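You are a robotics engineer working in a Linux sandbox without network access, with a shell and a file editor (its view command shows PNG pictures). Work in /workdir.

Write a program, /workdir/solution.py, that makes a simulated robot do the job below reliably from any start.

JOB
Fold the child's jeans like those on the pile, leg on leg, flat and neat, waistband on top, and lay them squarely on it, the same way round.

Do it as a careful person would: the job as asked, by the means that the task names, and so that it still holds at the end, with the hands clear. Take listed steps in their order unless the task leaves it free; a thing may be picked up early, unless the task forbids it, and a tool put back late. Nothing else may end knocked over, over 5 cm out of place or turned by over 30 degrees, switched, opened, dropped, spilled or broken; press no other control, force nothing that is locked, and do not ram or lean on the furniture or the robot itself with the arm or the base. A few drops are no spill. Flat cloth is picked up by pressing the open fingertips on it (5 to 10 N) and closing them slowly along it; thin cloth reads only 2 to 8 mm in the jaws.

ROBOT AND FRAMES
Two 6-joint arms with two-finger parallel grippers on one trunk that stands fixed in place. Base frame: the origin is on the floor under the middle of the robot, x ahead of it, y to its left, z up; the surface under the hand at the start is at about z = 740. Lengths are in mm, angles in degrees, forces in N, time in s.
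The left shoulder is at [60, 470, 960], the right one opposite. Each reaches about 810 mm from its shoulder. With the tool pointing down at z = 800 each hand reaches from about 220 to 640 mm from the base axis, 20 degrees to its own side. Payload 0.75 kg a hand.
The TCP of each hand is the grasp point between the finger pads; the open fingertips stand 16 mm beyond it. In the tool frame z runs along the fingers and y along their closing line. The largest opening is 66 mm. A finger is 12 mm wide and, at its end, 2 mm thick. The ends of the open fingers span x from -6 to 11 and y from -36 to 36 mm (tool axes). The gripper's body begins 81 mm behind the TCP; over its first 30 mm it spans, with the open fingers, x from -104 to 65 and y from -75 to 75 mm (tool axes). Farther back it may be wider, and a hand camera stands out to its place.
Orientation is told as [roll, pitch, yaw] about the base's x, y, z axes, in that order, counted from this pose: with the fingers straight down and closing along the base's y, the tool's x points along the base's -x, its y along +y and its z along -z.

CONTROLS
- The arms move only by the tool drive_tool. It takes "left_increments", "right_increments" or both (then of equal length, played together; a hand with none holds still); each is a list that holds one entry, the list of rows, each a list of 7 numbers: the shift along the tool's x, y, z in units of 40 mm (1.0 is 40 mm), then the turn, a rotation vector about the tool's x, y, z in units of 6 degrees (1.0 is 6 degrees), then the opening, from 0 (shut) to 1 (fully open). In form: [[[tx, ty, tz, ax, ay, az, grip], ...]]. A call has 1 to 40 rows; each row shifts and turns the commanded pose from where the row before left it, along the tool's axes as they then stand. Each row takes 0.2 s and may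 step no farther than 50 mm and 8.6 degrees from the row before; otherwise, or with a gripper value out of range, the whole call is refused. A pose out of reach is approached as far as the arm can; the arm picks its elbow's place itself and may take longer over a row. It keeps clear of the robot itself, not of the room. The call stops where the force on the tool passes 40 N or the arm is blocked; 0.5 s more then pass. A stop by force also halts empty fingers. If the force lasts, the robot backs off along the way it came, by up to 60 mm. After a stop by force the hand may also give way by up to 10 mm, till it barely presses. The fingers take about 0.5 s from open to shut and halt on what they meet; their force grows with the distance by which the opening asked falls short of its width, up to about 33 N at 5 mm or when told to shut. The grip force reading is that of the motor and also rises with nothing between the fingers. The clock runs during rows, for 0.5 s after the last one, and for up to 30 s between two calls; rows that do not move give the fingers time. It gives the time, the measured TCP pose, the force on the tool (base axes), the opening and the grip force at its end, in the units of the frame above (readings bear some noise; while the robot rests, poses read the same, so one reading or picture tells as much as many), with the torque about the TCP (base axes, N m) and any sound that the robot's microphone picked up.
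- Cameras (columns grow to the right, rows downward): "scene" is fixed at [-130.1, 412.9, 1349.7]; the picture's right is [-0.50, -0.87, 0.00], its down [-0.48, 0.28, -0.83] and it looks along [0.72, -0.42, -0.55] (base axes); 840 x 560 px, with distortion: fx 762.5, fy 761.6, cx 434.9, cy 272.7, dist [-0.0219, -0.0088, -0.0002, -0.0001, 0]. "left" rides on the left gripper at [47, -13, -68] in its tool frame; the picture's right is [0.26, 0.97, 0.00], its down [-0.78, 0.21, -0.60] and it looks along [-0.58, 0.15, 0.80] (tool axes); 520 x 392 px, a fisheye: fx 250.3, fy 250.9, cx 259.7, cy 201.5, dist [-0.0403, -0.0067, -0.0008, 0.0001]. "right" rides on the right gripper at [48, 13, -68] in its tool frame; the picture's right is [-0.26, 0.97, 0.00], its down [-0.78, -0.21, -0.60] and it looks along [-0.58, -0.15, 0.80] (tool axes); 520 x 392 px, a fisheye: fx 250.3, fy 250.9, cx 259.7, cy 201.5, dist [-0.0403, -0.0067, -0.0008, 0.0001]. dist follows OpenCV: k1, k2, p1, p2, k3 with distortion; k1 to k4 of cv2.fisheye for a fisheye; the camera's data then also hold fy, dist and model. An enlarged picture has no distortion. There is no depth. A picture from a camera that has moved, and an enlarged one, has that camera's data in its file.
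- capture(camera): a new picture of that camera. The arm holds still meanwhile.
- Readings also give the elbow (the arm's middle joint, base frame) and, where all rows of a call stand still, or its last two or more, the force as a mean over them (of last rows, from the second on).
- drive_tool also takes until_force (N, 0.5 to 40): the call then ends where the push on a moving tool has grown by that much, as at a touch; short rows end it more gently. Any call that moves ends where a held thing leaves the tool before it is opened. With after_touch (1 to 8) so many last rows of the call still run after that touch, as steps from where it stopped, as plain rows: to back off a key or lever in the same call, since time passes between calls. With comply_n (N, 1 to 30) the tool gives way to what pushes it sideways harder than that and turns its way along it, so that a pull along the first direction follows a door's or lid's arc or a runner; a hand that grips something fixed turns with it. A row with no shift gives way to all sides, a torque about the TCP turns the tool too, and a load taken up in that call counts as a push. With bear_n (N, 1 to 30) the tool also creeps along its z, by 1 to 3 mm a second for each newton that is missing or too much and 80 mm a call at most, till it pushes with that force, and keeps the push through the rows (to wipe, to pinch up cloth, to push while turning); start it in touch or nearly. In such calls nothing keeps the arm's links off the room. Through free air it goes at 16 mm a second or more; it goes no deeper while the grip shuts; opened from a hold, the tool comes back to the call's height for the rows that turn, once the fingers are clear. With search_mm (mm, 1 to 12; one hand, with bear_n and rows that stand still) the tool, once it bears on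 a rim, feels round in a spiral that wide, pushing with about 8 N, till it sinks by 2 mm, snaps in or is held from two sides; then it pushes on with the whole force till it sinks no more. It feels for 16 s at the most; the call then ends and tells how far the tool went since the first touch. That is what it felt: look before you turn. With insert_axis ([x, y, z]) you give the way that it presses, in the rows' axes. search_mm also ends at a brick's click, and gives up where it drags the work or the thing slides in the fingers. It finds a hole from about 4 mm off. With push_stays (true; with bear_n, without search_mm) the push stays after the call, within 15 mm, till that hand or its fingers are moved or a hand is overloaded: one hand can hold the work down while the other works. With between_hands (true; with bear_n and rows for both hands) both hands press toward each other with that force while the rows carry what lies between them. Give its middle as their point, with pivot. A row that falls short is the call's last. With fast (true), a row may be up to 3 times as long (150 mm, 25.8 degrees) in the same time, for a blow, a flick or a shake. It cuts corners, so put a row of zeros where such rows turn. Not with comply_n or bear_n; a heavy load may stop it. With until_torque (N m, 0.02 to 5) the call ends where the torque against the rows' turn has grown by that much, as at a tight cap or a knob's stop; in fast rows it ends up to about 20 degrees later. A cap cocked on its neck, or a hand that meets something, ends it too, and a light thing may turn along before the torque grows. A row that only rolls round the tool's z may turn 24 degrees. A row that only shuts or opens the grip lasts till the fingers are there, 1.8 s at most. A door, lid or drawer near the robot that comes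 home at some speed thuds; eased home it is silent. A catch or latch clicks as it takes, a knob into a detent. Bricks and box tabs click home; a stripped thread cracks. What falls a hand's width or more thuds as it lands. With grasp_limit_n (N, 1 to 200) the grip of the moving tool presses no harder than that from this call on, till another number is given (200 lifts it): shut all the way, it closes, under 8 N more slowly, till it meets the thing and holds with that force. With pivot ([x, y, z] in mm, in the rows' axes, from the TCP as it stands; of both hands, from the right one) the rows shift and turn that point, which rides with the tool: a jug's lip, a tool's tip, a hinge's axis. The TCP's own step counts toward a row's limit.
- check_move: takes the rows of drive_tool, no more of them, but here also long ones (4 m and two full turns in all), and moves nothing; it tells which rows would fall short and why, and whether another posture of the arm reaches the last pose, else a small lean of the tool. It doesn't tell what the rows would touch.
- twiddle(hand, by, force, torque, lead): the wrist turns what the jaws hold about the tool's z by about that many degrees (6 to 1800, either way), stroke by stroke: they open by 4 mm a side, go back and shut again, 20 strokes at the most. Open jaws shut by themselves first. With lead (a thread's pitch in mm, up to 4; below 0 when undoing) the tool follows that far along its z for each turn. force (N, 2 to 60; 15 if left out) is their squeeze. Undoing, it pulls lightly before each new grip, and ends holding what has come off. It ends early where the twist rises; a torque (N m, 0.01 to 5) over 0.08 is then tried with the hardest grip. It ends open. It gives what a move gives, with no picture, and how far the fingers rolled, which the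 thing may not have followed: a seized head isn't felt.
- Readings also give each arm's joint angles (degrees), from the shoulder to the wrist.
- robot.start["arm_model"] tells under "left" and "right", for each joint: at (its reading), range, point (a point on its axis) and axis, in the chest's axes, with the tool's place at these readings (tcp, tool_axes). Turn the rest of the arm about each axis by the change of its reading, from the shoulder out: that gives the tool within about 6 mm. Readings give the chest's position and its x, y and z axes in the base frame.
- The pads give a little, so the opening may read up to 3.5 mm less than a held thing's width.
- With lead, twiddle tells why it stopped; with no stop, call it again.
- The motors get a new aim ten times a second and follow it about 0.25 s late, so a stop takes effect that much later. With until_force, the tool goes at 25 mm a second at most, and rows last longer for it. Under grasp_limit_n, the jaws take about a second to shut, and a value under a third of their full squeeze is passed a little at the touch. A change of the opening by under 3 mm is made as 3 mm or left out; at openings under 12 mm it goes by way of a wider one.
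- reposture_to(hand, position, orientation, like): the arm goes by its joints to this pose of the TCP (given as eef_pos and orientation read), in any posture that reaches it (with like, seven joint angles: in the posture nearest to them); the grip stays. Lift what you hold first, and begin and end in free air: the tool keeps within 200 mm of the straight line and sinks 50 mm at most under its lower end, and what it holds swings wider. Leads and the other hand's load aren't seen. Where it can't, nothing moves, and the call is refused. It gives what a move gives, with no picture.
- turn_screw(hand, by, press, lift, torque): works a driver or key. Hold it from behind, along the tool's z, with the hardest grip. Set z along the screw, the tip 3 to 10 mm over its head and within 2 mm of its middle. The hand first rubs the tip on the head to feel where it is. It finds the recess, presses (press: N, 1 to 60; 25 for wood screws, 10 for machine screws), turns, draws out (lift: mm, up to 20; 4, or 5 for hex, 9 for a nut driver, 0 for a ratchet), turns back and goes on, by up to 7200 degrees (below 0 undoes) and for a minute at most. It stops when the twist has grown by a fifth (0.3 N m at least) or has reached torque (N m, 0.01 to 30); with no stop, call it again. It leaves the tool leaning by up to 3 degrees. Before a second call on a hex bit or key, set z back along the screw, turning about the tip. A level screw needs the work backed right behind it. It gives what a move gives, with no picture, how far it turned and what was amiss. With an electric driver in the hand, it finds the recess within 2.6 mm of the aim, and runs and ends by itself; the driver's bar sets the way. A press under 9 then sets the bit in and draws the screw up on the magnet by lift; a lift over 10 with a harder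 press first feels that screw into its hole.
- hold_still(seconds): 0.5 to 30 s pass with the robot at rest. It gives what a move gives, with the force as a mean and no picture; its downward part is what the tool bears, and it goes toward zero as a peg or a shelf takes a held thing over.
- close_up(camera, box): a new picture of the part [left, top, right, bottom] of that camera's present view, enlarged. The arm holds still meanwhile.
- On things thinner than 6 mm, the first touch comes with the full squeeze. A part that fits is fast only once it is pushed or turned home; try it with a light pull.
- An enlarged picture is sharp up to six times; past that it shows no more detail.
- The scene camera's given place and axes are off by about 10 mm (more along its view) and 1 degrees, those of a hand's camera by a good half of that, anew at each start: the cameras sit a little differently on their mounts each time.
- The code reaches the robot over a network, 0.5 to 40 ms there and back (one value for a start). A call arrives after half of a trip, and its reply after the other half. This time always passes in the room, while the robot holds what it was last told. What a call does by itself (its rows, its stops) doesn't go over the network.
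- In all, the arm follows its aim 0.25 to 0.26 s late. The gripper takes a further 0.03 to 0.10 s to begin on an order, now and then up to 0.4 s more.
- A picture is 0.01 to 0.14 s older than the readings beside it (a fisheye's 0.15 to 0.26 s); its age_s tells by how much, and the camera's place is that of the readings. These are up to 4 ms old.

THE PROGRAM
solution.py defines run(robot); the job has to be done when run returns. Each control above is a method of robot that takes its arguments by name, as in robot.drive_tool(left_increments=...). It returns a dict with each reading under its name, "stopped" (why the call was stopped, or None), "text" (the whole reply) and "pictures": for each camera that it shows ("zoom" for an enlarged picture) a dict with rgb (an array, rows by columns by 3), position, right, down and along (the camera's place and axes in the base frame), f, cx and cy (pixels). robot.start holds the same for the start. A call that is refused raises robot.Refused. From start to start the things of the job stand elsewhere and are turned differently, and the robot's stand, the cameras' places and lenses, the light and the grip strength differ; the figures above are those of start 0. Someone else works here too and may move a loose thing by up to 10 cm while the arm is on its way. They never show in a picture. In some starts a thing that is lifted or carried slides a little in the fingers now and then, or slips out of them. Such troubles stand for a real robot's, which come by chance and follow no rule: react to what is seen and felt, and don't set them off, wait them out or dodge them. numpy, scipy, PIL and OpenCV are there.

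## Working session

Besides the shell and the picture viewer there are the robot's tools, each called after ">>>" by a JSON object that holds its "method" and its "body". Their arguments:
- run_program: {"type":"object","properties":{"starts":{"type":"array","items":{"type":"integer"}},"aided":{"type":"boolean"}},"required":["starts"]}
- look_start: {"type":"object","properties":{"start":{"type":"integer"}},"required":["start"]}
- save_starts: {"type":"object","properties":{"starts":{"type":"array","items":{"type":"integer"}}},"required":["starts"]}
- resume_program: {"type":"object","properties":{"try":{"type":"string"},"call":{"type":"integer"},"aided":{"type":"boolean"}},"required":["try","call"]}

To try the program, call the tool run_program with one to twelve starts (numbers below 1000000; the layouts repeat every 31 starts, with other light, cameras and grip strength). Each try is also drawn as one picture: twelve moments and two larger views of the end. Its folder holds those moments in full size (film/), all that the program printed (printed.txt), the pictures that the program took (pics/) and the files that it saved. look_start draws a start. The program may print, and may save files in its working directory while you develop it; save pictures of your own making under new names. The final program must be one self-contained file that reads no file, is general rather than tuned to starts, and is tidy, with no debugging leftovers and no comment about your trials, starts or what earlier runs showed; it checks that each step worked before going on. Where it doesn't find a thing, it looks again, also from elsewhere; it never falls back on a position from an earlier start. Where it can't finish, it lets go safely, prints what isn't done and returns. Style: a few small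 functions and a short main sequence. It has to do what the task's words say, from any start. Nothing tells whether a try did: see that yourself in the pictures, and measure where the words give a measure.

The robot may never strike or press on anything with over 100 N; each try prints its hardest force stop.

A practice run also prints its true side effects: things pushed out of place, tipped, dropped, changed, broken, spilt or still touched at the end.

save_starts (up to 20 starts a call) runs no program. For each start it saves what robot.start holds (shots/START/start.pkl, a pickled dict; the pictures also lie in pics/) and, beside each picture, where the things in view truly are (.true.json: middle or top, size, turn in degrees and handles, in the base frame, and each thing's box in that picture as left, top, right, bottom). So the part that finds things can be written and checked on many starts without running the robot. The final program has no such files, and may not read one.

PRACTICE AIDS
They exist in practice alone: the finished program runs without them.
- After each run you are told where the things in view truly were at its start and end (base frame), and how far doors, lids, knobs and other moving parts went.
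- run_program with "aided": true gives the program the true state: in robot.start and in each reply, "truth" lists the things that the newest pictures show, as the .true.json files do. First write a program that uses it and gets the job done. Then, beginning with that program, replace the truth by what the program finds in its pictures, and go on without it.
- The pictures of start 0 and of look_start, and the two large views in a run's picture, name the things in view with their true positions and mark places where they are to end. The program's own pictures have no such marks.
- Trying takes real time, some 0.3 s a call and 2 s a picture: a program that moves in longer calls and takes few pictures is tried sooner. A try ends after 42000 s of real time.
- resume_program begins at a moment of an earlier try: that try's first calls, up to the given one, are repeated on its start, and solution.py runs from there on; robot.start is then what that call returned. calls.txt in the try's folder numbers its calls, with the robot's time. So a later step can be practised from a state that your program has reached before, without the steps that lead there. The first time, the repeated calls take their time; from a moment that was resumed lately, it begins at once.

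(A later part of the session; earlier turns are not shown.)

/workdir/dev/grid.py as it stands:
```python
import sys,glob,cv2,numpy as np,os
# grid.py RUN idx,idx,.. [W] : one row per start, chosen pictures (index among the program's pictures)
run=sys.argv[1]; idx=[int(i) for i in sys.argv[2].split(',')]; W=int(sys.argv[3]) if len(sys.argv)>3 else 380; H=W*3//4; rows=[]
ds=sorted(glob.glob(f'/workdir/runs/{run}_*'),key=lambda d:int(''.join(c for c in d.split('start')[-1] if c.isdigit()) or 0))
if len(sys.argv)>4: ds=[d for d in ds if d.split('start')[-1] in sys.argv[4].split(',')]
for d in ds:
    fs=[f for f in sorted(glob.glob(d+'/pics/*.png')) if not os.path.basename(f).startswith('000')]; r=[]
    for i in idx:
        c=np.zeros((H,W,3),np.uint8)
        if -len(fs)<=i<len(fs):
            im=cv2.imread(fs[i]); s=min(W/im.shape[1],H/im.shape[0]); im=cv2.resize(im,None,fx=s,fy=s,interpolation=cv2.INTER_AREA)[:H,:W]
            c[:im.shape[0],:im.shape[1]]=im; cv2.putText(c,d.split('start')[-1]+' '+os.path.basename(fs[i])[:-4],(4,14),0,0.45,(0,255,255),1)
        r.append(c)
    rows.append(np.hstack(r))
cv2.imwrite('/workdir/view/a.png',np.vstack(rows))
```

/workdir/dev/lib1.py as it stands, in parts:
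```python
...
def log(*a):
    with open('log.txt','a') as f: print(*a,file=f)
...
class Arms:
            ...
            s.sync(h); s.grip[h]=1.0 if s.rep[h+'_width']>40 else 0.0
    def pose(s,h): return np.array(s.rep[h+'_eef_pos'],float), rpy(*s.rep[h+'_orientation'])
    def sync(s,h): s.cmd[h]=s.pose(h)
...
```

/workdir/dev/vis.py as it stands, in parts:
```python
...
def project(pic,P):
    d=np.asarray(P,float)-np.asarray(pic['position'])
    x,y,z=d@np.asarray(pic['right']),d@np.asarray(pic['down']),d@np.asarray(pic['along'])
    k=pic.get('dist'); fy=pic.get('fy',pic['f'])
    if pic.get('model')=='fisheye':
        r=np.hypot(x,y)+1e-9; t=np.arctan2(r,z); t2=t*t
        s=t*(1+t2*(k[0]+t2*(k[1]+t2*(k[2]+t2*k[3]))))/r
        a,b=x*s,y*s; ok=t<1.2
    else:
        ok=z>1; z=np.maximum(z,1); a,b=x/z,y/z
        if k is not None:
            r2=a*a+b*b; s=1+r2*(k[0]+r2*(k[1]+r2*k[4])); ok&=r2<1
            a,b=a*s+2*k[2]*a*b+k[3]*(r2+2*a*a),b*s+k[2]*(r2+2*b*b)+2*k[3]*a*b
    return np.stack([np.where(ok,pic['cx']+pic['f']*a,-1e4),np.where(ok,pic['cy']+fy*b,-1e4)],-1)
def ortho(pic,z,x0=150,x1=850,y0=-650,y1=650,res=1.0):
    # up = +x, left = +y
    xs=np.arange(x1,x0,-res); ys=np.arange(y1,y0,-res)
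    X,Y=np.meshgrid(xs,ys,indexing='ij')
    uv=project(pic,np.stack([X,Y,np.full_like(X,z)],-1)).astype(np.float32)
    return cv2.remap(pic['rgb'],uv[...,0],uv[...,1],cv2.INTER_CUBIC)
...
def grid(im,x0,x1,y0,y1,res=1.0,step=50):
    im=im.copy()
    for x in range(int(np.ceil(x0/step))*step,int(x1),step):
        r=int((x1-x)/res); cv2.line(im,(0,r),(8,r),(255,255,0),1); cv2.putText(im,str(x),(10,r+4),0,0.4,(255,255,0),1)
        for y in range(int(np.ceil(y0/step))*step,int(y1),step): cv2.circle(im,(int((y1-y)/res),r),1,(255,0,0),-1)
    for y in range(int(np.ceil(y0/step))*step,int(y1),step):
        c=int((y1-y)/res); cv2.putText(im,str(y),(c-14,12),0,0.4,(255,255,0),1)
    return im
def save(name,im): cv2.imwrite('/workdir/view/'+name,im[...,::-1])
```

View /workdir/view/a.png

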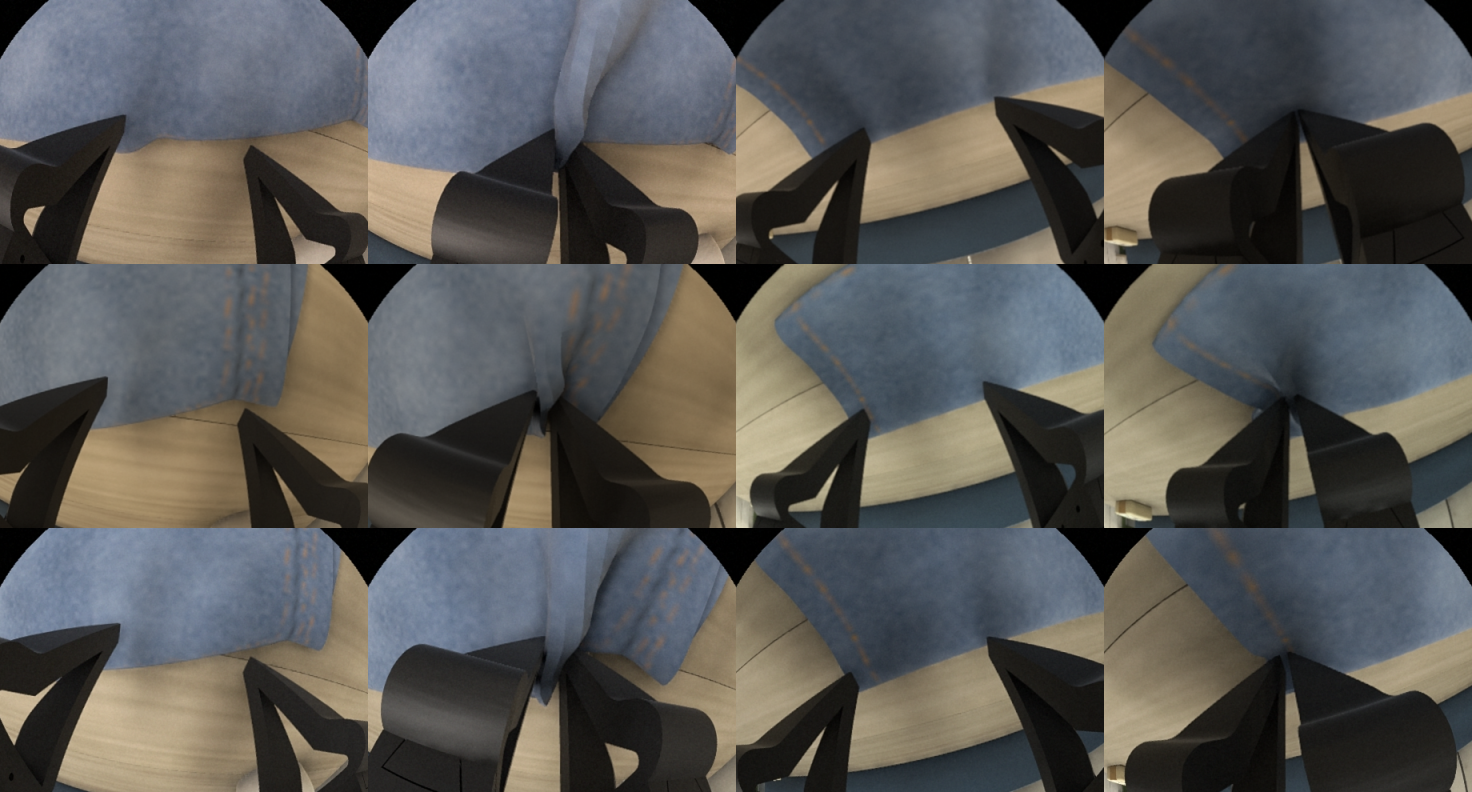

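```bash
cd /workdir
cat > dev/ba.py <<'E'
import sys; sys.path.insert(0,'/workdir/dev')
from vis import *
from scipy.spatial.transform import Rotation as Rot
DOWN=np.diag([-1.,1,-1])
def features(rgb):
    im=rgb.astype(np.float32)+4; sm=cv2.GaussianBlur(im,(0,0),1)
    q=np.log(sm[...,2]/sm[...,0]); L=sm.mean(-1)
    bright=np.percentile(L,80); ok=L>0.5*bright
    wood=np.percentile(q[ok],15)
    blue=np.clip((q-wood-0.12)/0.3,0,1)
    ok=cv2.erode(ok.astype(np.uint8),np.ones((7,7),np.uint8))
    return np.dstack([blue,np.log(im.mean(-1)),ok]).astype(np.float32)
def moved(pic,th,c):
    R=Rot.from_rotvec(th[:3]).as_matrix(); p=dict(pic)
    p['position']=c+R@(pic['position']-c)+th[3:]
    for k in('right','down','along'): p[k]=R@pic[k]
    return p
def align(pics,piv,B=(200,760,-270,560),levels=((8,30),(8,14),(4,6),(3,3),(3,3)),fixed=(),sr=3,st=4,verbose=False):
    F=[features(p['rgb']) for p in pics]; n=len(pics); th=np.zeros((n,6))
    for res,sig in levels:
        X,Y=np.meshgrid(np.arange(B[0],B[1],res),np.arange(B[2],B[3],res),indexing='ij'); P=np.stack([X,Y,np.full(X.shape,745.)],-1)
        for it in range(5):
            Fs,Ws,Js=[],[],[]
            for i,p in enumerate(pics):
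                p=moved(p,th[i],piv[i]); uv=project(p,P).astype(np.float32)
                o=cv2.remap(F[i],uv[...,0],uv[...,1],cv2.INTER_LINEAR); d=P-p['position']; dist=np.linalg.norm(d,axis=-1); cs=-d[...,2]/dist
                m=((o[...,2]>0.99)&(cs>0.35)).astype(np.float32)
                bl=lambda a,s:cv2.GaussianBlur(a*m,(0,0),s/res)/(cv2.GaussianBlur(m,(0,0),s/res)+1e-3)
                f=np.dstack([bl(o[...,0],sig),6*(bl(o[...,1],max(sig/2,2))-bl(o[...,1],sig*2+4))*(sig<10)])
                w=m*np.clip(cv2.GaussianBlur(m,(0,0),sig/res)*2-1,0,1)**2*cs**2
                gx,gy=np.gradient(f,res,axis=(0,1)); g=np.stack([gx,gy,-(gx*d[...,0:1]+gy*d[...,1:2])/d[...,2:3]],-1)
                J=-np.concatenate([np.cross((P-piv[i])[:,:,None,:],g),g],-1)
                Fs.append(f.reshape(-1));Ws.append(np.repeat(w.reshape(-1),2));Js.append(J.reshape(-1,6).astype(np.float32))
            Fs,Ws=np.array(Fs),np.array(Ws); mean=(Fs*Ws).sum(0)/(Ws.sum(0)+1e-6)
            Ws=Ws/(1+((Fs-mean)/0.15)**2); S=Ws.sum(0)+1e-6; r=Fs-(Fs*Ws).sum(0)/S
            A=np.hstack([Js[i]*(Ws[i]/np.sqrt(S))[:,None].astype(np.float32) for i in range(n)]); H=-(A.T@A).astype(float); b=np.zeros(6*n)
            for i in range(n):
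                JW=Js[i]*Ws[i][:,None]; H[6*i:6*i+6,6*i:6*i+6]+=JW.T@Js[i]; b[6*i:6*i+6]=JW.T@r[i]
            k=(res/max(sig,3))**2/0.1**2/4
            pr=np.tile([1/np.radians(sr)**2]*3+[1/st**2]*3,n)
            for i in fixed: pr[6*i:6*i+6]*=1e4
            dth=-np.linalg.solve(k*H+np.diag(pr),k*b+pr*th.ravel()); th+=dth.reshape(n,6)
        if verbose: print(res,sig,np.sqrt((Ws*r*r).sum()/Ws.sum()),np.abs(dth.reshape(n,6)[:,:3]).max()*57)
    return th
def mosaic(pics,z,B,res):
    num=0;den=1e-6
    for p in pics:
        q=dict(p); q['rgb']=np.dstack([p['rgb'].astype(np.float32),features(p['rgb'])[...,2]]); o=ortho(q,z,*B,res)
        X,Y=np.meshgrid(np.arange(B[1],B[0],-res),np.arange(B[3],B[2],-res),indexing='ij'); h=p['position'][2]-z
        d=np.sqrt((X-p['position'][0])**2+(Y-p['position'][1])**2+h*h); w=(o[...,3]>0.99)*(h/d)**6
        num=num+o[...,:3]*w[...,None]; den=den+w[...,None]
    return np.clip(num/den,0,255).astype(np.uint8)
def toolpose(e):
    h=e['h']; return np.array(e['rep'][h+'_eef_pos']),Rot.from_euler('xyz',e['rep'][h+'_orientation'],degrees=True).as_matrix()@DOWN
E
cat > /tmp/a.py <<'E'
import sys,time; sys.path.insert(0,'/workdir/dev')
from ba import *
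out=[]
for st in (0,62):
    L=pickle.load(open(f'/workdir/runs/007_start{st}/log.pkl','rb'))
    pics=[e['pic'] for e in L]; piv=[toolpose(e)[0]-200*toolpose(e)[1][:,2] for e in L]
    t=time.time(); th=align(pics,piv,verbose=True); print(time.time()-t)
    pickle.dump(th,open(f'/tmp/th{st}.pkl','wb'))
    B=(180,780,-560,580);res=1.25
    im=grid(mosaic([moved(p,t,c) for p,t,c in zip(pics,th,piv)],745,B,res),*B,res)
    for q in [[270,-217],[645,-207],[568,435],[317,428]]: cv2.circle(im,(int((B[3]-q[1])/res),int((B[1]-q[0])/res)),3,(255,0,255),-1)
    out.append(im)
    if st==0:
      for h in('left','right'):
        for e,t,c in zip(L,th,piv):
            if e['h']!=h: continue
            p,R=toolpose(e); cam=e['pic']['position']
            print(h[0],p.round().astype(int),np.round(e['rep'][h+'_orientation']).astype(int),'rot',np.degrees(t[:3]).round(1),'tool',np.degrees(R.T@t[:3]).round(1),'t',t[3:].round(),'dtcp',(np.cross(t[:3],p-c)+t[3:]).round())
save('a.png',np.hstack(out))
E
python3 /tmp/a.py
```

```text
8 30 0.01519456001326844 0.20758071812793233
8 14 0.010449639818002787 1.14246590396573
4 6 0.03766292100453629 0.37051412067677947
3 3 0.034633306175583 0.15483121962439564
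3 3 0.03440788749081962 0.1334936333162329
9.37408709526062
l [ 399  330 1040] [ 0 24  0] rot [-2.6 -2.2 -4.8] tool [ 0.4 -2.2  5.4] t [-18.  15.  -6.] dtcp [-11.  13. -10.]
l [ 470  246 1023] [ 0 25  0] rot [-2.8 -0.  -4.9] tool [ 0.5 -0.   5.6] t [-6. 18. -8.] dtcp [-6. 16. -8.]
l [ 371  216 1031] [ 1 31  1] rot [-3.4 -0.  -4.5] tool [ 0.6 -0.1  5.6] t [-6. 13. -9.] dtcp [ -5.  11. -10.]
l [319 393 998] [ 0 16  0] rot [-1.9 -0.4 -5. ] tool [ 0.5 -0.3  5.3] t [-8. 12. -8.] dtcp [-7. 10. -9.]
l [426 410 986] [ 0 27  0] rot [-3.  -0.4 -4.6] tool [ 0.7 -0.4  5.4] t [-10.  15.  -7.] dtcp [-9. 12. -8.]
l [384 312 915] [ 0 18  0] rot [-1.9 -0.1 -4.8] tool [ 0.4 -0.2  5.1] t [-6. 13. -9.] dtcp [-5. 12. -9.]
l [535 350 822] [  0 -13   0] rot [ 1.7 -0.6 -4.9] tool [-0.6 -0.6  5.2] t [-3. 14. -7.] dtcp [-1. 16. -7.]
l [538 350 814] [-3  0 90] rot [ 1.1 -0.4 -4.9] tool [ 0.4 -0.8  5. ] t [-11.  16.  -9.] dtcp [-10.  19.  -9.]
l [406 341 897] [-2 -2 46] rot [ 1.   0.  -4.8] tool [-0.6 -0.6  4.9] t [-5. 11. -8.] dtcp [-5. 14. -8.]
l [280 351 806] [ 0 -2  1] rot [ 1.2 -0.  -4.7] tool [-1.  -0.1  4.8] t [-2.  8. -9.] dtcp [-2. 11. -9.]
l [283 349 802] [  3  -2 -60] rot [ 0.7 -0.6 -4.9] tool [-0.7  0.1  4.9] t [ -4.   5. -10.] dtcp [ -2.   6. -10.]
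l [367 429 816] [-30  -3   0] rot [ 0.7 -3.7 -4. ] tool [-0.5 -1.2  5.3] t [-6.  7. -6.] dtcp [-1.  8. -7.]
l [365 214 824] [-20  -3   0] rot [ 0.5 -1.9 -4.6] tool [-0.3 -0.2  5. ] t [ 2.  9. -9.] dtcp [ 2. 10. -9.]
l [ 356  340 1034] [ 0 23  0] rot [-2.6 -0.2 -4.8] tool [ 0.6 -0.2  5.4] t [-8. 13. -8.] dtcp [-7. 11. -9.]
r [ 387  -84 1032] [ 1 18  0] rot [4.4 1.2 2.7] tool [-3.4  1.3 -3.9] t [11. -8. 13.] dtcp [ 7.  4. 14.]
r [ 467 -183 1019] [ 0 19  0] rot [4.  2.2 2.5] tool [-2.9  2.2 -3.7] t [7. 5. 2.] dtcp [-0. 15.  5.]
r [ 389 -333 1024] [ 0 25  0] rot [4.8 0.7 0.7] tool [-4.1  0.7 -2.6] t [13. -3.  3.] dtcp [11. 11.  4.]
r [ 320 -138  987] [0 9 0] rot [3.5 2.9 0.5] tool [-3.4  2.9 -1.1] t [14. -6.  6.] dtcp [4. 6. 8.]
r [410 -78 984] [ 1 18  0] rot [4.6 1.5 2.4] tool [-3.6  1.5 -3.6] t [13. -7. 14.] dtcp [ 8.  6. 15.]
r [ 371 -170  902] [0 9 0] rot [ 3.3  2.5 -0.4] tool [-3.3  2.5 -0.1] t [16. -2.  6.] dtcp [7. 9. 8.]
r [ 569 -190  842] [  0 -32   0] rot [ 2.6 -0.  -1.8] tool [-1.3 -0.   2.9] t [ 1. -2.  0.] dtcp [1. 2. 0.]
r [ 542 -188  826] [ 12   0 -90] rot [ 4.3  2.  -1. ] tool [2.  4.  1.9] t [ 6. -9.  8.] dtcp [-1.  4.  7.]
r [ 397 -170  886] [  8  -8 -46] rot [ 1.7  2.4 -1.2] tool [0.7 2.8 1.5] t [10.  1.  8.] dtcp [2. 6. 6.]
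r [ 281 -197  784] [  1 -13  -1] rot [-0.8 -0.  -1.9] tool [ 1.2 -0.1  1.7] t [8. 7. 4.] dtcp [8. 3. 4.]
r [ 299 -199  777] [-10  -7  61] rot [ 0.8 -0.9 -0.7] tool [ 0.4 -1.   0.8] t [5. 7. 0.] dtcp [8. 9. 1.]
r [ 319 -116  795] [ 31 -13   0] rot [ 2.6 -1.7 -2.1] tool [-2.1 -2.8  1.4] t [ 3. -7.  1.] dtcp [12. -1.  7.]
r [374 -72 812] [ 20 -12   0] rot [ 2.6  2.2 -1.8] tool [-2.2  1.3  2.9] t [13. -7.  6.] dtcp [8. 0. 8.]
r [ 327 -119 1017] [ 0 13  0] rot [3.6 2.8 1.1] tool [-3.3  2.8 -2. ] t [14. -6.  7.] dtcp [4. 5. 9.]
8 30 0.015183733796197493 0.12937840169277592
8 14 0.009569550084599135 0.4800335951991882
4 6 0.039559624162495366 0.2987281959965827
3 3 0.03694376908901305 0.1555693664552305
3 3 0.03680261714495324 0.13729237981749284
9.197956800460815
```

View /workdir/view/a.png

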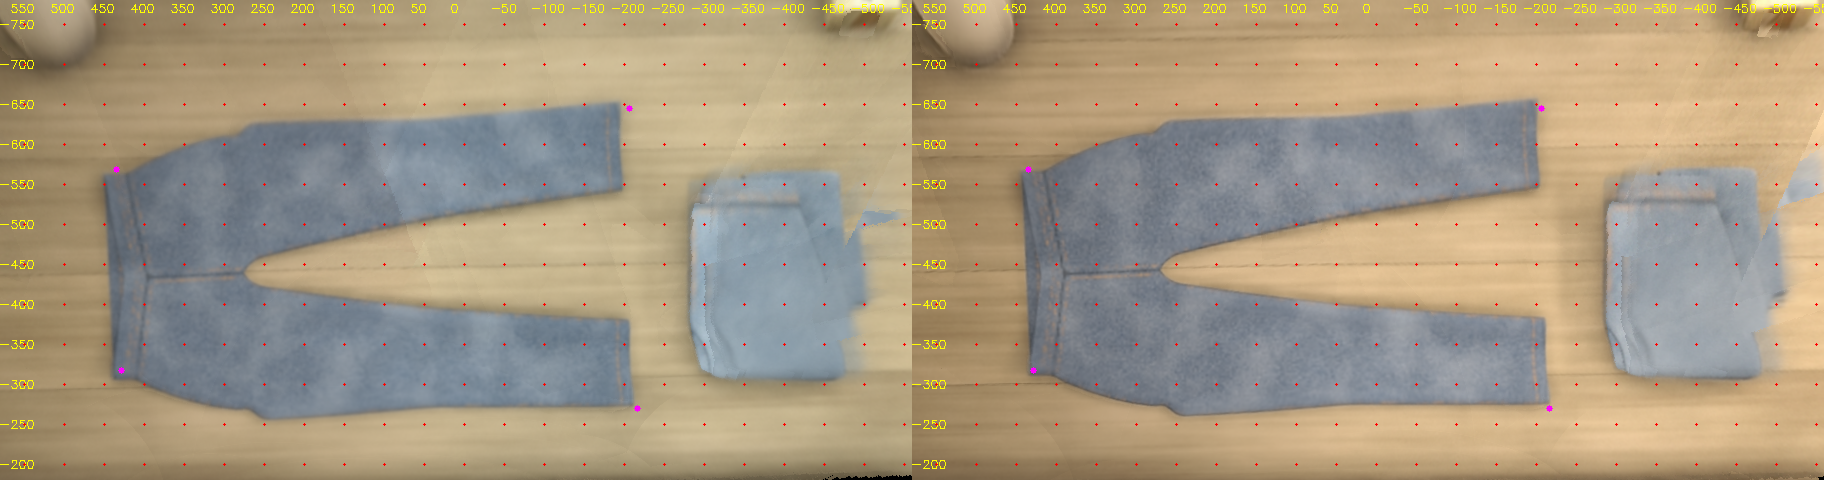

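```bash
cd /workdir; cat >> dev/ba.py <<'E'
def chain(model,q):
    "axes and points (base frame) of the 7 joints at readings q"
    R=np.eye(3); t=np.zeros(3); ax=[];pt=[]
    for a,p,q0,qi in zip(model['axis'],model['point'],model['at'],q):
        a=R@np.array(a); p=R@np.array(p)+t; ax.append(a); pt.append(p+[0,0,960])
        Q=Rot.from_rotvec(a*np.radians(qi-q0)).as_matrix(); R=Q@R; t=Q@(t-p)+p
    return np.array(ax),np.array(pt),R@np.array(model['tcp'])+t+[0,0,960]
E
cat > /tmp/a.py <<'E'
import sys,time; sys.path.insert(0,'/workdir/dev')
from ba import *
np.set_printoptions(suppress=True,linewidth=200,precision=1)
for st in (0,62):
    L=pickle.load(open(f'/workdir/runs/007_start{st}/log.pkl','rb')); th=pickle.load(open(f'/tmp/th{st}.pkl','rb'))
    S=pickle.load(open(f'/workdir/shots/{st}/start.pkl','rb'))
    for h in('left','right'):
        A=[];b=[];info=[];prev=np.array(S[h+'_joint angles']);ex=[]
        for e,t in zip(L,th):
            if e['h']!=h: continue
            p,R=toolpose(e); c=p-200*R[:,2]; q=np.array(e['rep'][h+'_joint angles']); ax,pt,tc=chain(S['arm_model'][h],q); cam=e['pic']['position']
            keep=[0,1,3,4,5,6]; ax,pt=ax[keep],pt[keep]
            tw=lambda a,o:np.r_[a,np.cross(a,cam-o)*np.pi/180]
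            J=np.array([tw(a,o) for a,o in zip(ax,pt)]).T
            M=np.array([tw(R[:,k],cam) for k in range(3)]+[np.r_[0,0,0,R[:,k]] for k in range(3)]).T
            G=np.array([tw(np.array([0,0,1.]),np.array([450,100,745.]))]+[np.r_[0,0,0,np.eye(3)[k]] for k in range(3)]).T
            com=p-130*R[:,2]-15*R[:,0]; grav=np.array([np.cross(com-o,[0,0,-1])@a for a,o in zip(ax,pt)])
            A.append(np.hstack([J,M,G])); b.append(np.r_[np.degrees(t[:3]),np.cross(t[:3],cam-c)+t[3:]]); info.append((J,np.sign((q-prev)[keep]),grav,q[keep])); prev=q
        W=np.tile([1/.3]*3+[1/2]*3,len(b)); A0=np.vstack(A); b0=np.concatenate(b)
        for name,extra in (('const',None),('motion',lambda J,s,g:J*s),('gravsign',lambda J,s,g:J*np.tanh(g/10)),('gravlin',lambda J,s,g:J*g/200)):
            A1=A0 if extra is None else np.hstack([A0,np.vstack([extra(*i[:3]) for i in info])])
            pr=np.r_[[2]*6,[.6]*3,[5]*3,1,10,10,10,[1]*6][:A1.shape[1]]
            x=np.linalg.lstsq(np.vstack([A1*W[:,None],np.diag(1/pr)]),np.r_[b0*W,np.zeros(len(pr))],rcond=None)[0]; r=(b0-A1@x).reshape(-1,6)
            print(st,h,name,'rms',r.std(0),'dq',x[:6],'mnt',x[6:12],'ex',x[16:])
            if name=='const' and h=='right' and st==0:
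                for rr,i in zip(r,info): print('      ',rr,i[1],i[2].round(),i[3].round())
E
python3 /tmp/a.py
```

```text
0 left const rms [0.3 0.6 0.1 2.  1.  0.8] dq [-1.1 -0.2 -0.3  0.1  0.4 -6.1] mnt [-0.4 -0.4  0.5 -3.4  2.4  8.4] ex []
0 left motion rms [0.3 0.5 0.1 1.9 1.  1. ] dq [-1.   0.1 -0.5  0.1  0.5 -6.1] mnt [-0.3 -0.5  0.5 -3.4  2.5  9.1] ex [-0.1 -0.1 -0.  -0.  -0.2 -0. ]
0 left gravsign rms [0.3 0.5 0.2 2.  1.  1. ] dq [-1.  -0.2 -0.3  0.1  0.5 -5.9] mnt [-0.4 -0.2  0.5 -3.3  2.6  8.1] ex [ 0.  -0.1 -0.1 -0.4  0.3 -0. ]
0 left gravlin rms [0.3 0.5 0.1 2.  1.  1. ] dq [-1.   0.2 -0.2  0.1  0.4 -6. ] mnt [-0.4 -0.3  0.5 -3.6  2.6  8.8] ex [ 0.  -0.1 -0.2 -0.7  0.9  0. ]
0 right const rms [0.8 0.9 0.6 2.4 3.1 2.6] dq [-1.  -1.8 -0.1  4.1  0.9 -2.1] mnt [  0.5   0.   -0.2  -1.5   0.4 -14.5] ex []
       [ 0.9 -0.6 -0.4 -1.   0.2  3.6] [-1.  1. -1.  1.  1. -1.] [  0. 541. 270.  -5.  -4.   0.] [ 45.  51.  15.  16. 125.  53.]
       [-0.1  1.1 -0.3 -5.5 10.2 -4.8] [-1. -1.  1. -1. -1. -1.] [  0. 544. 276.  -4.  -6.   0.] [ 31.  50.  20.  12. 125.  37.]
       [ 0.1  0.4 -0.3  3.5 -0.  -0.2] [-1. -1.  1. -1. -1. -1.] [  0. 420. 283.  -5. -15.   0.] [ 18.  15.  80.   8. 108.  19.]
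       [ 0.2  0.5 -0.2  2.  -2.3  0.8] [ 1.  1.  1. -1. -1.  1.] [  0. 444. 299.   3.   3.   0.] [49. 17. 82.  7. 87. 48.]
       [ 0.9 -0.3 -0.5 -0.1  0.6  4. ] [-1.  1. -1.  1.  1.  1.] [  0. 562. 278.  -5.  -4.   0.] [ 44.  57.  13.  14. 121.  50.]
       [-0.1  0.8 -0.3  2.  -1.   0.8] [-1. -1.  1. -1. -1. -1.] [  0. 459. 281.   2.   2.  -0.] [41. 24. 87.  6. 76. 39.]
       [ 0.8 -1.  -0.  -0.3  0.7 -5.9] [-1.  1. -1. -1. -1.  1.] [  0. 532. 302.  24.  29.   0.] [ 35.  38.  82. -29.  37.  54.]
       [ 1.1  0.4 -0.5 -2.8 -2.7 -0.6] [-1.  1. -1.  1.  1.  1.] [  0. 527. 280.  18.   4.   3.] [ 32.  42.  71.  -7.  56. 125.]
       [-0.7  0.3 -0.2  1.5  1.4  1.2] [ 1. -1.  1. -1. -1. -1.] [  0. 433. 274.  22.   7.   2.] [ 45.  20.  98. -10.  55.  96.]
       [-1.9 -1.1  0.6  1.  -1.6  0.7] [ 1. -1.  1. -1. -1. -1.] [  0. 340. 187.  14.   8.   0.] [ 57.  19. 127. -21.  29.  76.]
       [-0.5 -1.5  1.8  2.1  0.9 -2.1] [-1.  1. -1.  1. -1. -1.] [  0. 357. 195.   6.  20.  -3.] [ 54.  21. 124. -20.  28.  11.]
       [ 0.2 -1.5  0.1 -3.6 -2.6 -0.6] [-1.  1. -1.  1. -1. -1.] [  0. 380. 209.  -2.   3.   8.] [ 48.  23. 124.  83.  12. -34.]
       [ 0.7  1.2 -0.2  0.4 -1.8  1.8] [ 1.  1. -1. -1.  1.  1.] [  0. 465. 264.   5.  37.   5.] [ 50.  30. 101.   9.  26.  41.]
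       [ 0.1  0.4 -0.3  1.1 -1.8  0.5] [-1. -1. -1.  1.  1.  1.] [  0. 470. 299.  -2.  -1.   0.] [48. 23. 68. 10. 99. 49.]
0 right motion rms [0.6 0.8 0.5 2.5 3.4 2.9] dq [-1.2 -1.1 -0.6  4.   0.8 -2.2] mnt [  0.5   0.   -0.2  -0.1   0.4 -16. ] ex [-0.1 -0.2  0.2 -0.1  0.   0.3]
0 right gravsign rms [0.7 0.9 0.5 2.3 3.  2.6] dq [-0.9 -1.5 -0.2  4.1  0.8 -1.9] mnt [  0.6   0.2  -0.2  -1.5   0.2 -15.4] ex [-0.  -0.4 -0.  -0.4  0.1  0.5]
0 right gravlin rms [0.7 0.9 0.6 2.3 3.2 2.7] dq [-1.  -0.6 -0.8  4.1  0.9 -2. ] mnt [  0.5  -0.   -0.2  -1.5   0.5 -14.6] ex [-0.  -0.4  0.4 -0.4 -0.3  0.2]
62 left const rms [0.3 0.3 0.1 1.7 0.9 0.6] dq [-0.8 -0.2 -0.2  0.3  0.3 -7. ] mnt [-0.9  0.2  0.6  5.5  1.6  3.8] ex []
62 left motion rms [0.2 0.3 0.1 1.6 1.  0.6] dq [-0.8 -0.1 -0.4  0.4  0.4 -6.9] mnt [-0.9  0.1  0.6  5.5  1.5  3.8] ex [-0.1 -0.1 -0.   0.1 -0.1  0. ]
62 left gravsign rms [0.2 0.3 0.1 1.8 1.  0.7] dq [-0.8 -0.2 -0.3  0.3  0.4 -6.9] mnt [-1.   0.3  0.6  5.7  1.7  3.2] ex [ 0.  -0.1 -0.1 -0.3  0.2  0.2]
62 left gravlin rms [0.2 0.3 0.1 1.8 0.9 0.7] dq [-0.8  0.3 -0.2  0.4  0.3 -7. ] mnt [-1.   0.2  0.6  5.4  1.8  4. ] ex [-0.  -0.2 -0.2 -0.6  0.6  0.1]
62 right const rms [1.1 0.6 0.6 3.7 3.7 2.1] dq [-1.9 -1.5  0.2  3.8  0.3 -2.9] mnt [ 1.2  0.2 -0.2  3.4 -2.7  0.1] ex []
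62 right motion rms [0.9 0.5 0.6 3.8 4.  2.5] dq [-1.8 -0.8 -0.2  3.9  0.  -2.8] mnt [ 1.2 -0.  -0.2  3.7 -3.3  0.6] ex [-0.  -0.3 -0.  -0.2 -0.4  0.1]
62 right gravsign rms [1.1 0.7 0.6 3.5 3.6 2.1] dq [-1.8 -1.1  0.1  3.9  0.2 -2.7] mnt [ 1.3  0.2 -0.2  3.3 -2.9  0.4] ex [ 0.  -0.3  0.  -0.2  0.2 -0.3]
62 right gravlin rms [1.  0.7 0.6 3.4 4.  2.3] dq [-1.8  0.9  0.3  3.8  0.3 -2.9] mnt [ 1.1  0.1 -0.2  2.5 -3.   0.4] ex [ 0.  -0.7 -0.5  0.3 -0.8 -0.2]
```

```bash
cd /workdir
cat > /tmp/a.py <<'E'
import sys,os; sys.path.insert(0,'/workdir/dev')
from ba import *
o=[]
for st in (0,62):
    L=pickle.load(open(f'/workdir/runs/007_start{st}/log.pkl','rb'))
    for h in('left','right'):
        es=[e for e in L if e['h']==h]; im=np.median([e['pic']['rgb'] for e in es],0).astype(np.uint8)
        im=(255*(im/255.)**0.6).astype(np.uint8); im=cv2.resize(im[90:250,130:400],None,fx=3.4,fy=3.4,interpolation=cv2.INTER_CUBIC)
        p,R=toolpose(es[0])
        for x in(-6,11):
            for y in(-33,33):
                uv=project(es[0]['pic'],p+R@[x,y,16]); cv2.circle(im,tuple(((uv-[130,90]+.5)*3.4).astype(int)),3,(255,0,0) if x>0 else (0,255,0),-1)
        o.append(im)
        print(h,(R.T@(es[0]['pic']['position']-p)).round(1),(R.T@es[0]['pic']['along']).round(3),es[0]['pic']['f'],es[0]['pic']['cx'],es[0]['pic']['cy'])
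save('a.png',np.vstack([np.hstack(o[:2]),np.hstack(o[2:])]))
E
python3 /tmp/a.py
```

```text
left [ 47.7 -12.8 -69.2] [-0.576  0.152  0.803] 250.3 259.7 201.5
right [ 47.9  12.7 -68.6] [-0.578 -0.153  0.802] 250.3 259.7 201.5
left [ 47.7 -12.5 -69.1] [-0.576  0.152  0.803] 250.3 259.7 201.5
right [ 47.8  12.6 -68.4] [-0.576 -0.153  0.803] 250.3 259.7 201.5
```

View /workdir/view/a.png

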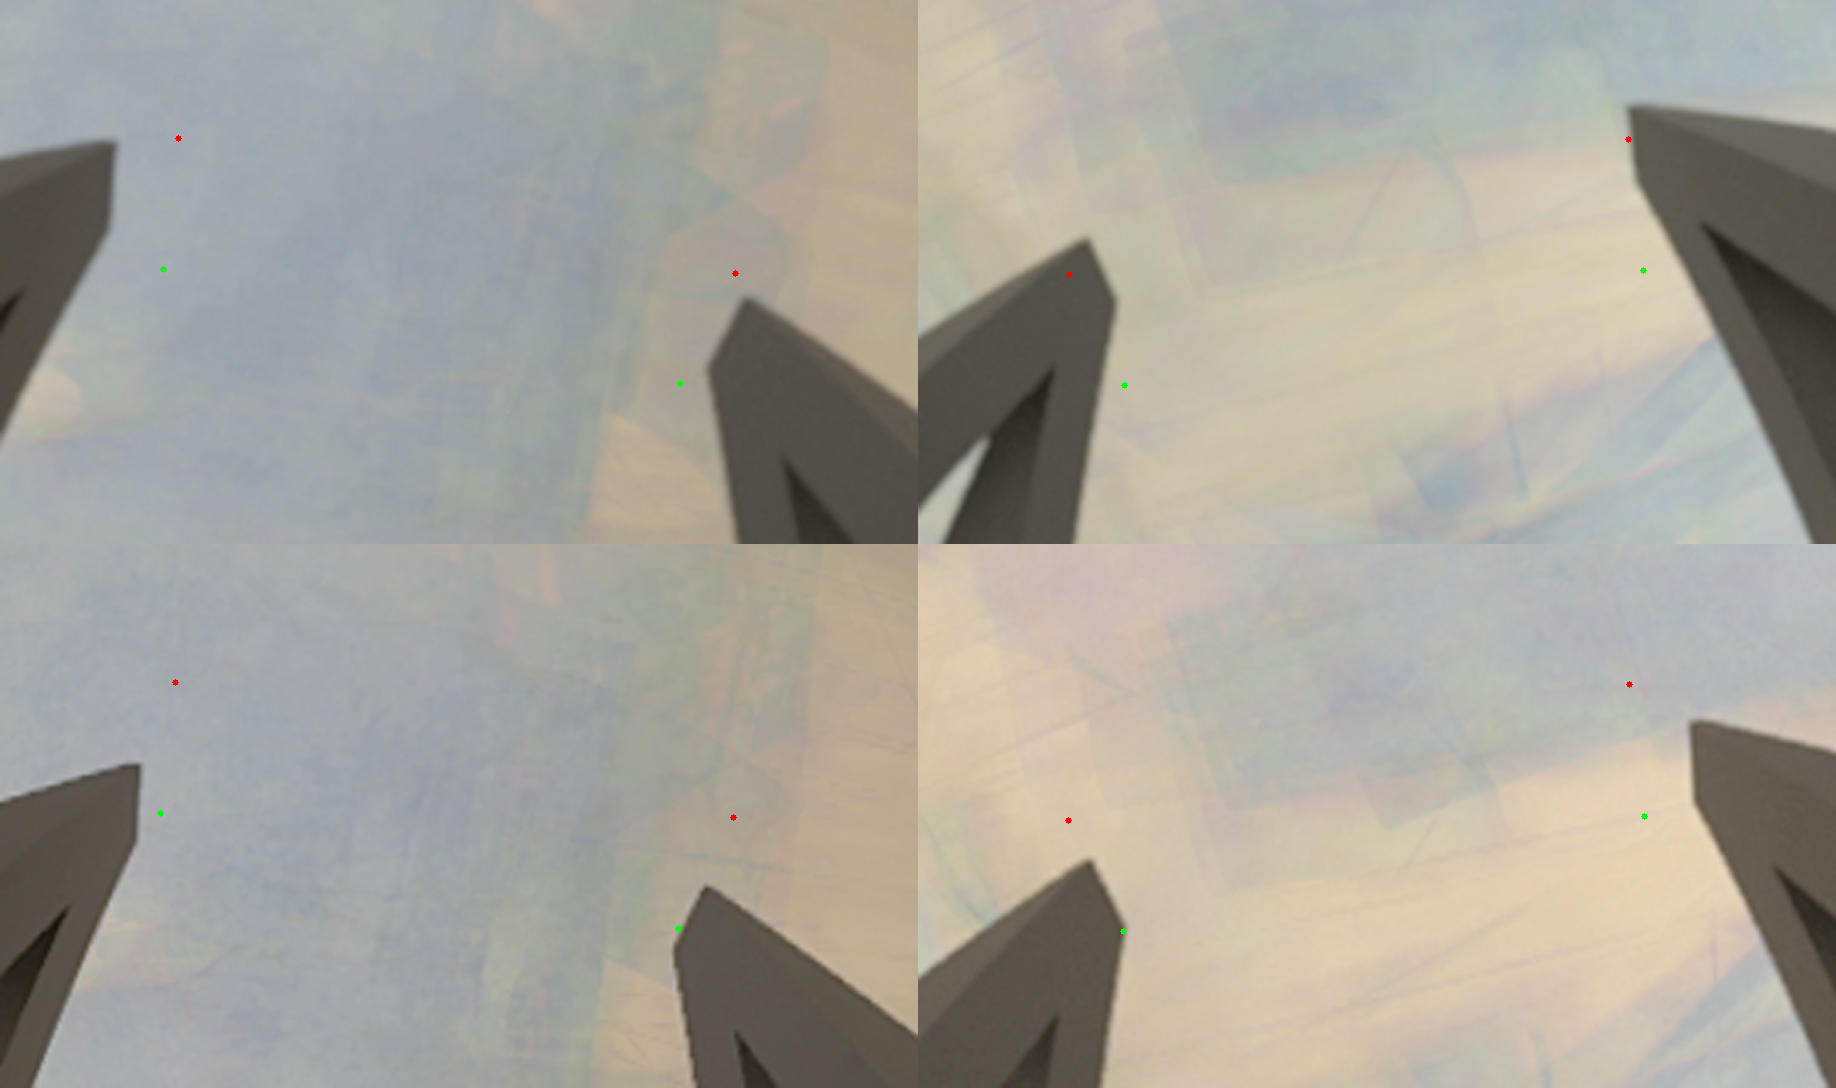

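```bash
cd /workdir; cat > /tmp/a.py <<'E'
import sys,os; sys.path.insert(0,'/workdir/dev')
from ba import *
from scipy.optimize import least_squares
def tips(rgb,guess):
    L=cv2.GaussianBlur(rgb.mean(-1).astype(np.float32),(0,0),0.7); out=[]
    for (u,v),s in zip(guess,(1,-1)):
        u0,v0=int(u)-45,int(v)-45; w=L[v0:v0+110,u0:u0+90]
        m=w<(np.percentile(w,3)+np.percentile(w,60))/2
        n,lab,st,_=cv2.connectedComponentsWithStats(m.astype(np.uint8)); k=1+np.argmax(st[1:,4]); yy,xx=np.nonzero(lab==k)
        i=np.argmax(s*0.6*xx-yy); out.append((xx[i]+u0,yy[i]+v0))
    return np.array(out,float)
for h in('left','right'):
    D=[];
    for i in sorted(map(int,os.listdir('/workdir/shots'))):
        s=pickle.load(open(f'/workdir/shots/{i}/start.pkl','rb')); pic=s['pictures'][h]; p,R=toolpose(dict(h=h,rep=s))
        g=project(pic,p+np.array([[8,-33,16],[8,33,16]])@R.T); D.append(tips(pic['rgb'],g)-g)
    D=np.array(D); med=np.median(D,0); print(h,med.ravel(),D.std(0).ravel().round(1),np.abs(D-med).max(0).ravel())
    ok=np.abs(D-med).max((1,2))<30; mean=D[ok].mean(0)
    for k in range(2):
        r=least_squares(lambda a:project(pic,p+R@[a[0],a[1],16])-g[k]-mean[k],[8,33*(2*k-1)]); print('  tip',r.x.round(1),ok.sum())
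E
python3 /tmp/a.py
```

```text
left [-2.98148964  2.21858895 -2.31445323  2.49385276] [11.2 10.  11.4  8.5] [30.28974178 26.72597495 28.58104916 19.05381999]
  tip [  7.3 -34.8] 42
  tip [ 7.  32.1] 42
right [ 2.60538411 -4.08915975  0.44230918 -1.42084578] [14.8 14.5 10.5 11.4] [48.38592707 41.31898599 24.47681388 27.39795673]
  tip [  9.1 -31.7] 38
  tip [ 9.4 33.4] 38
```

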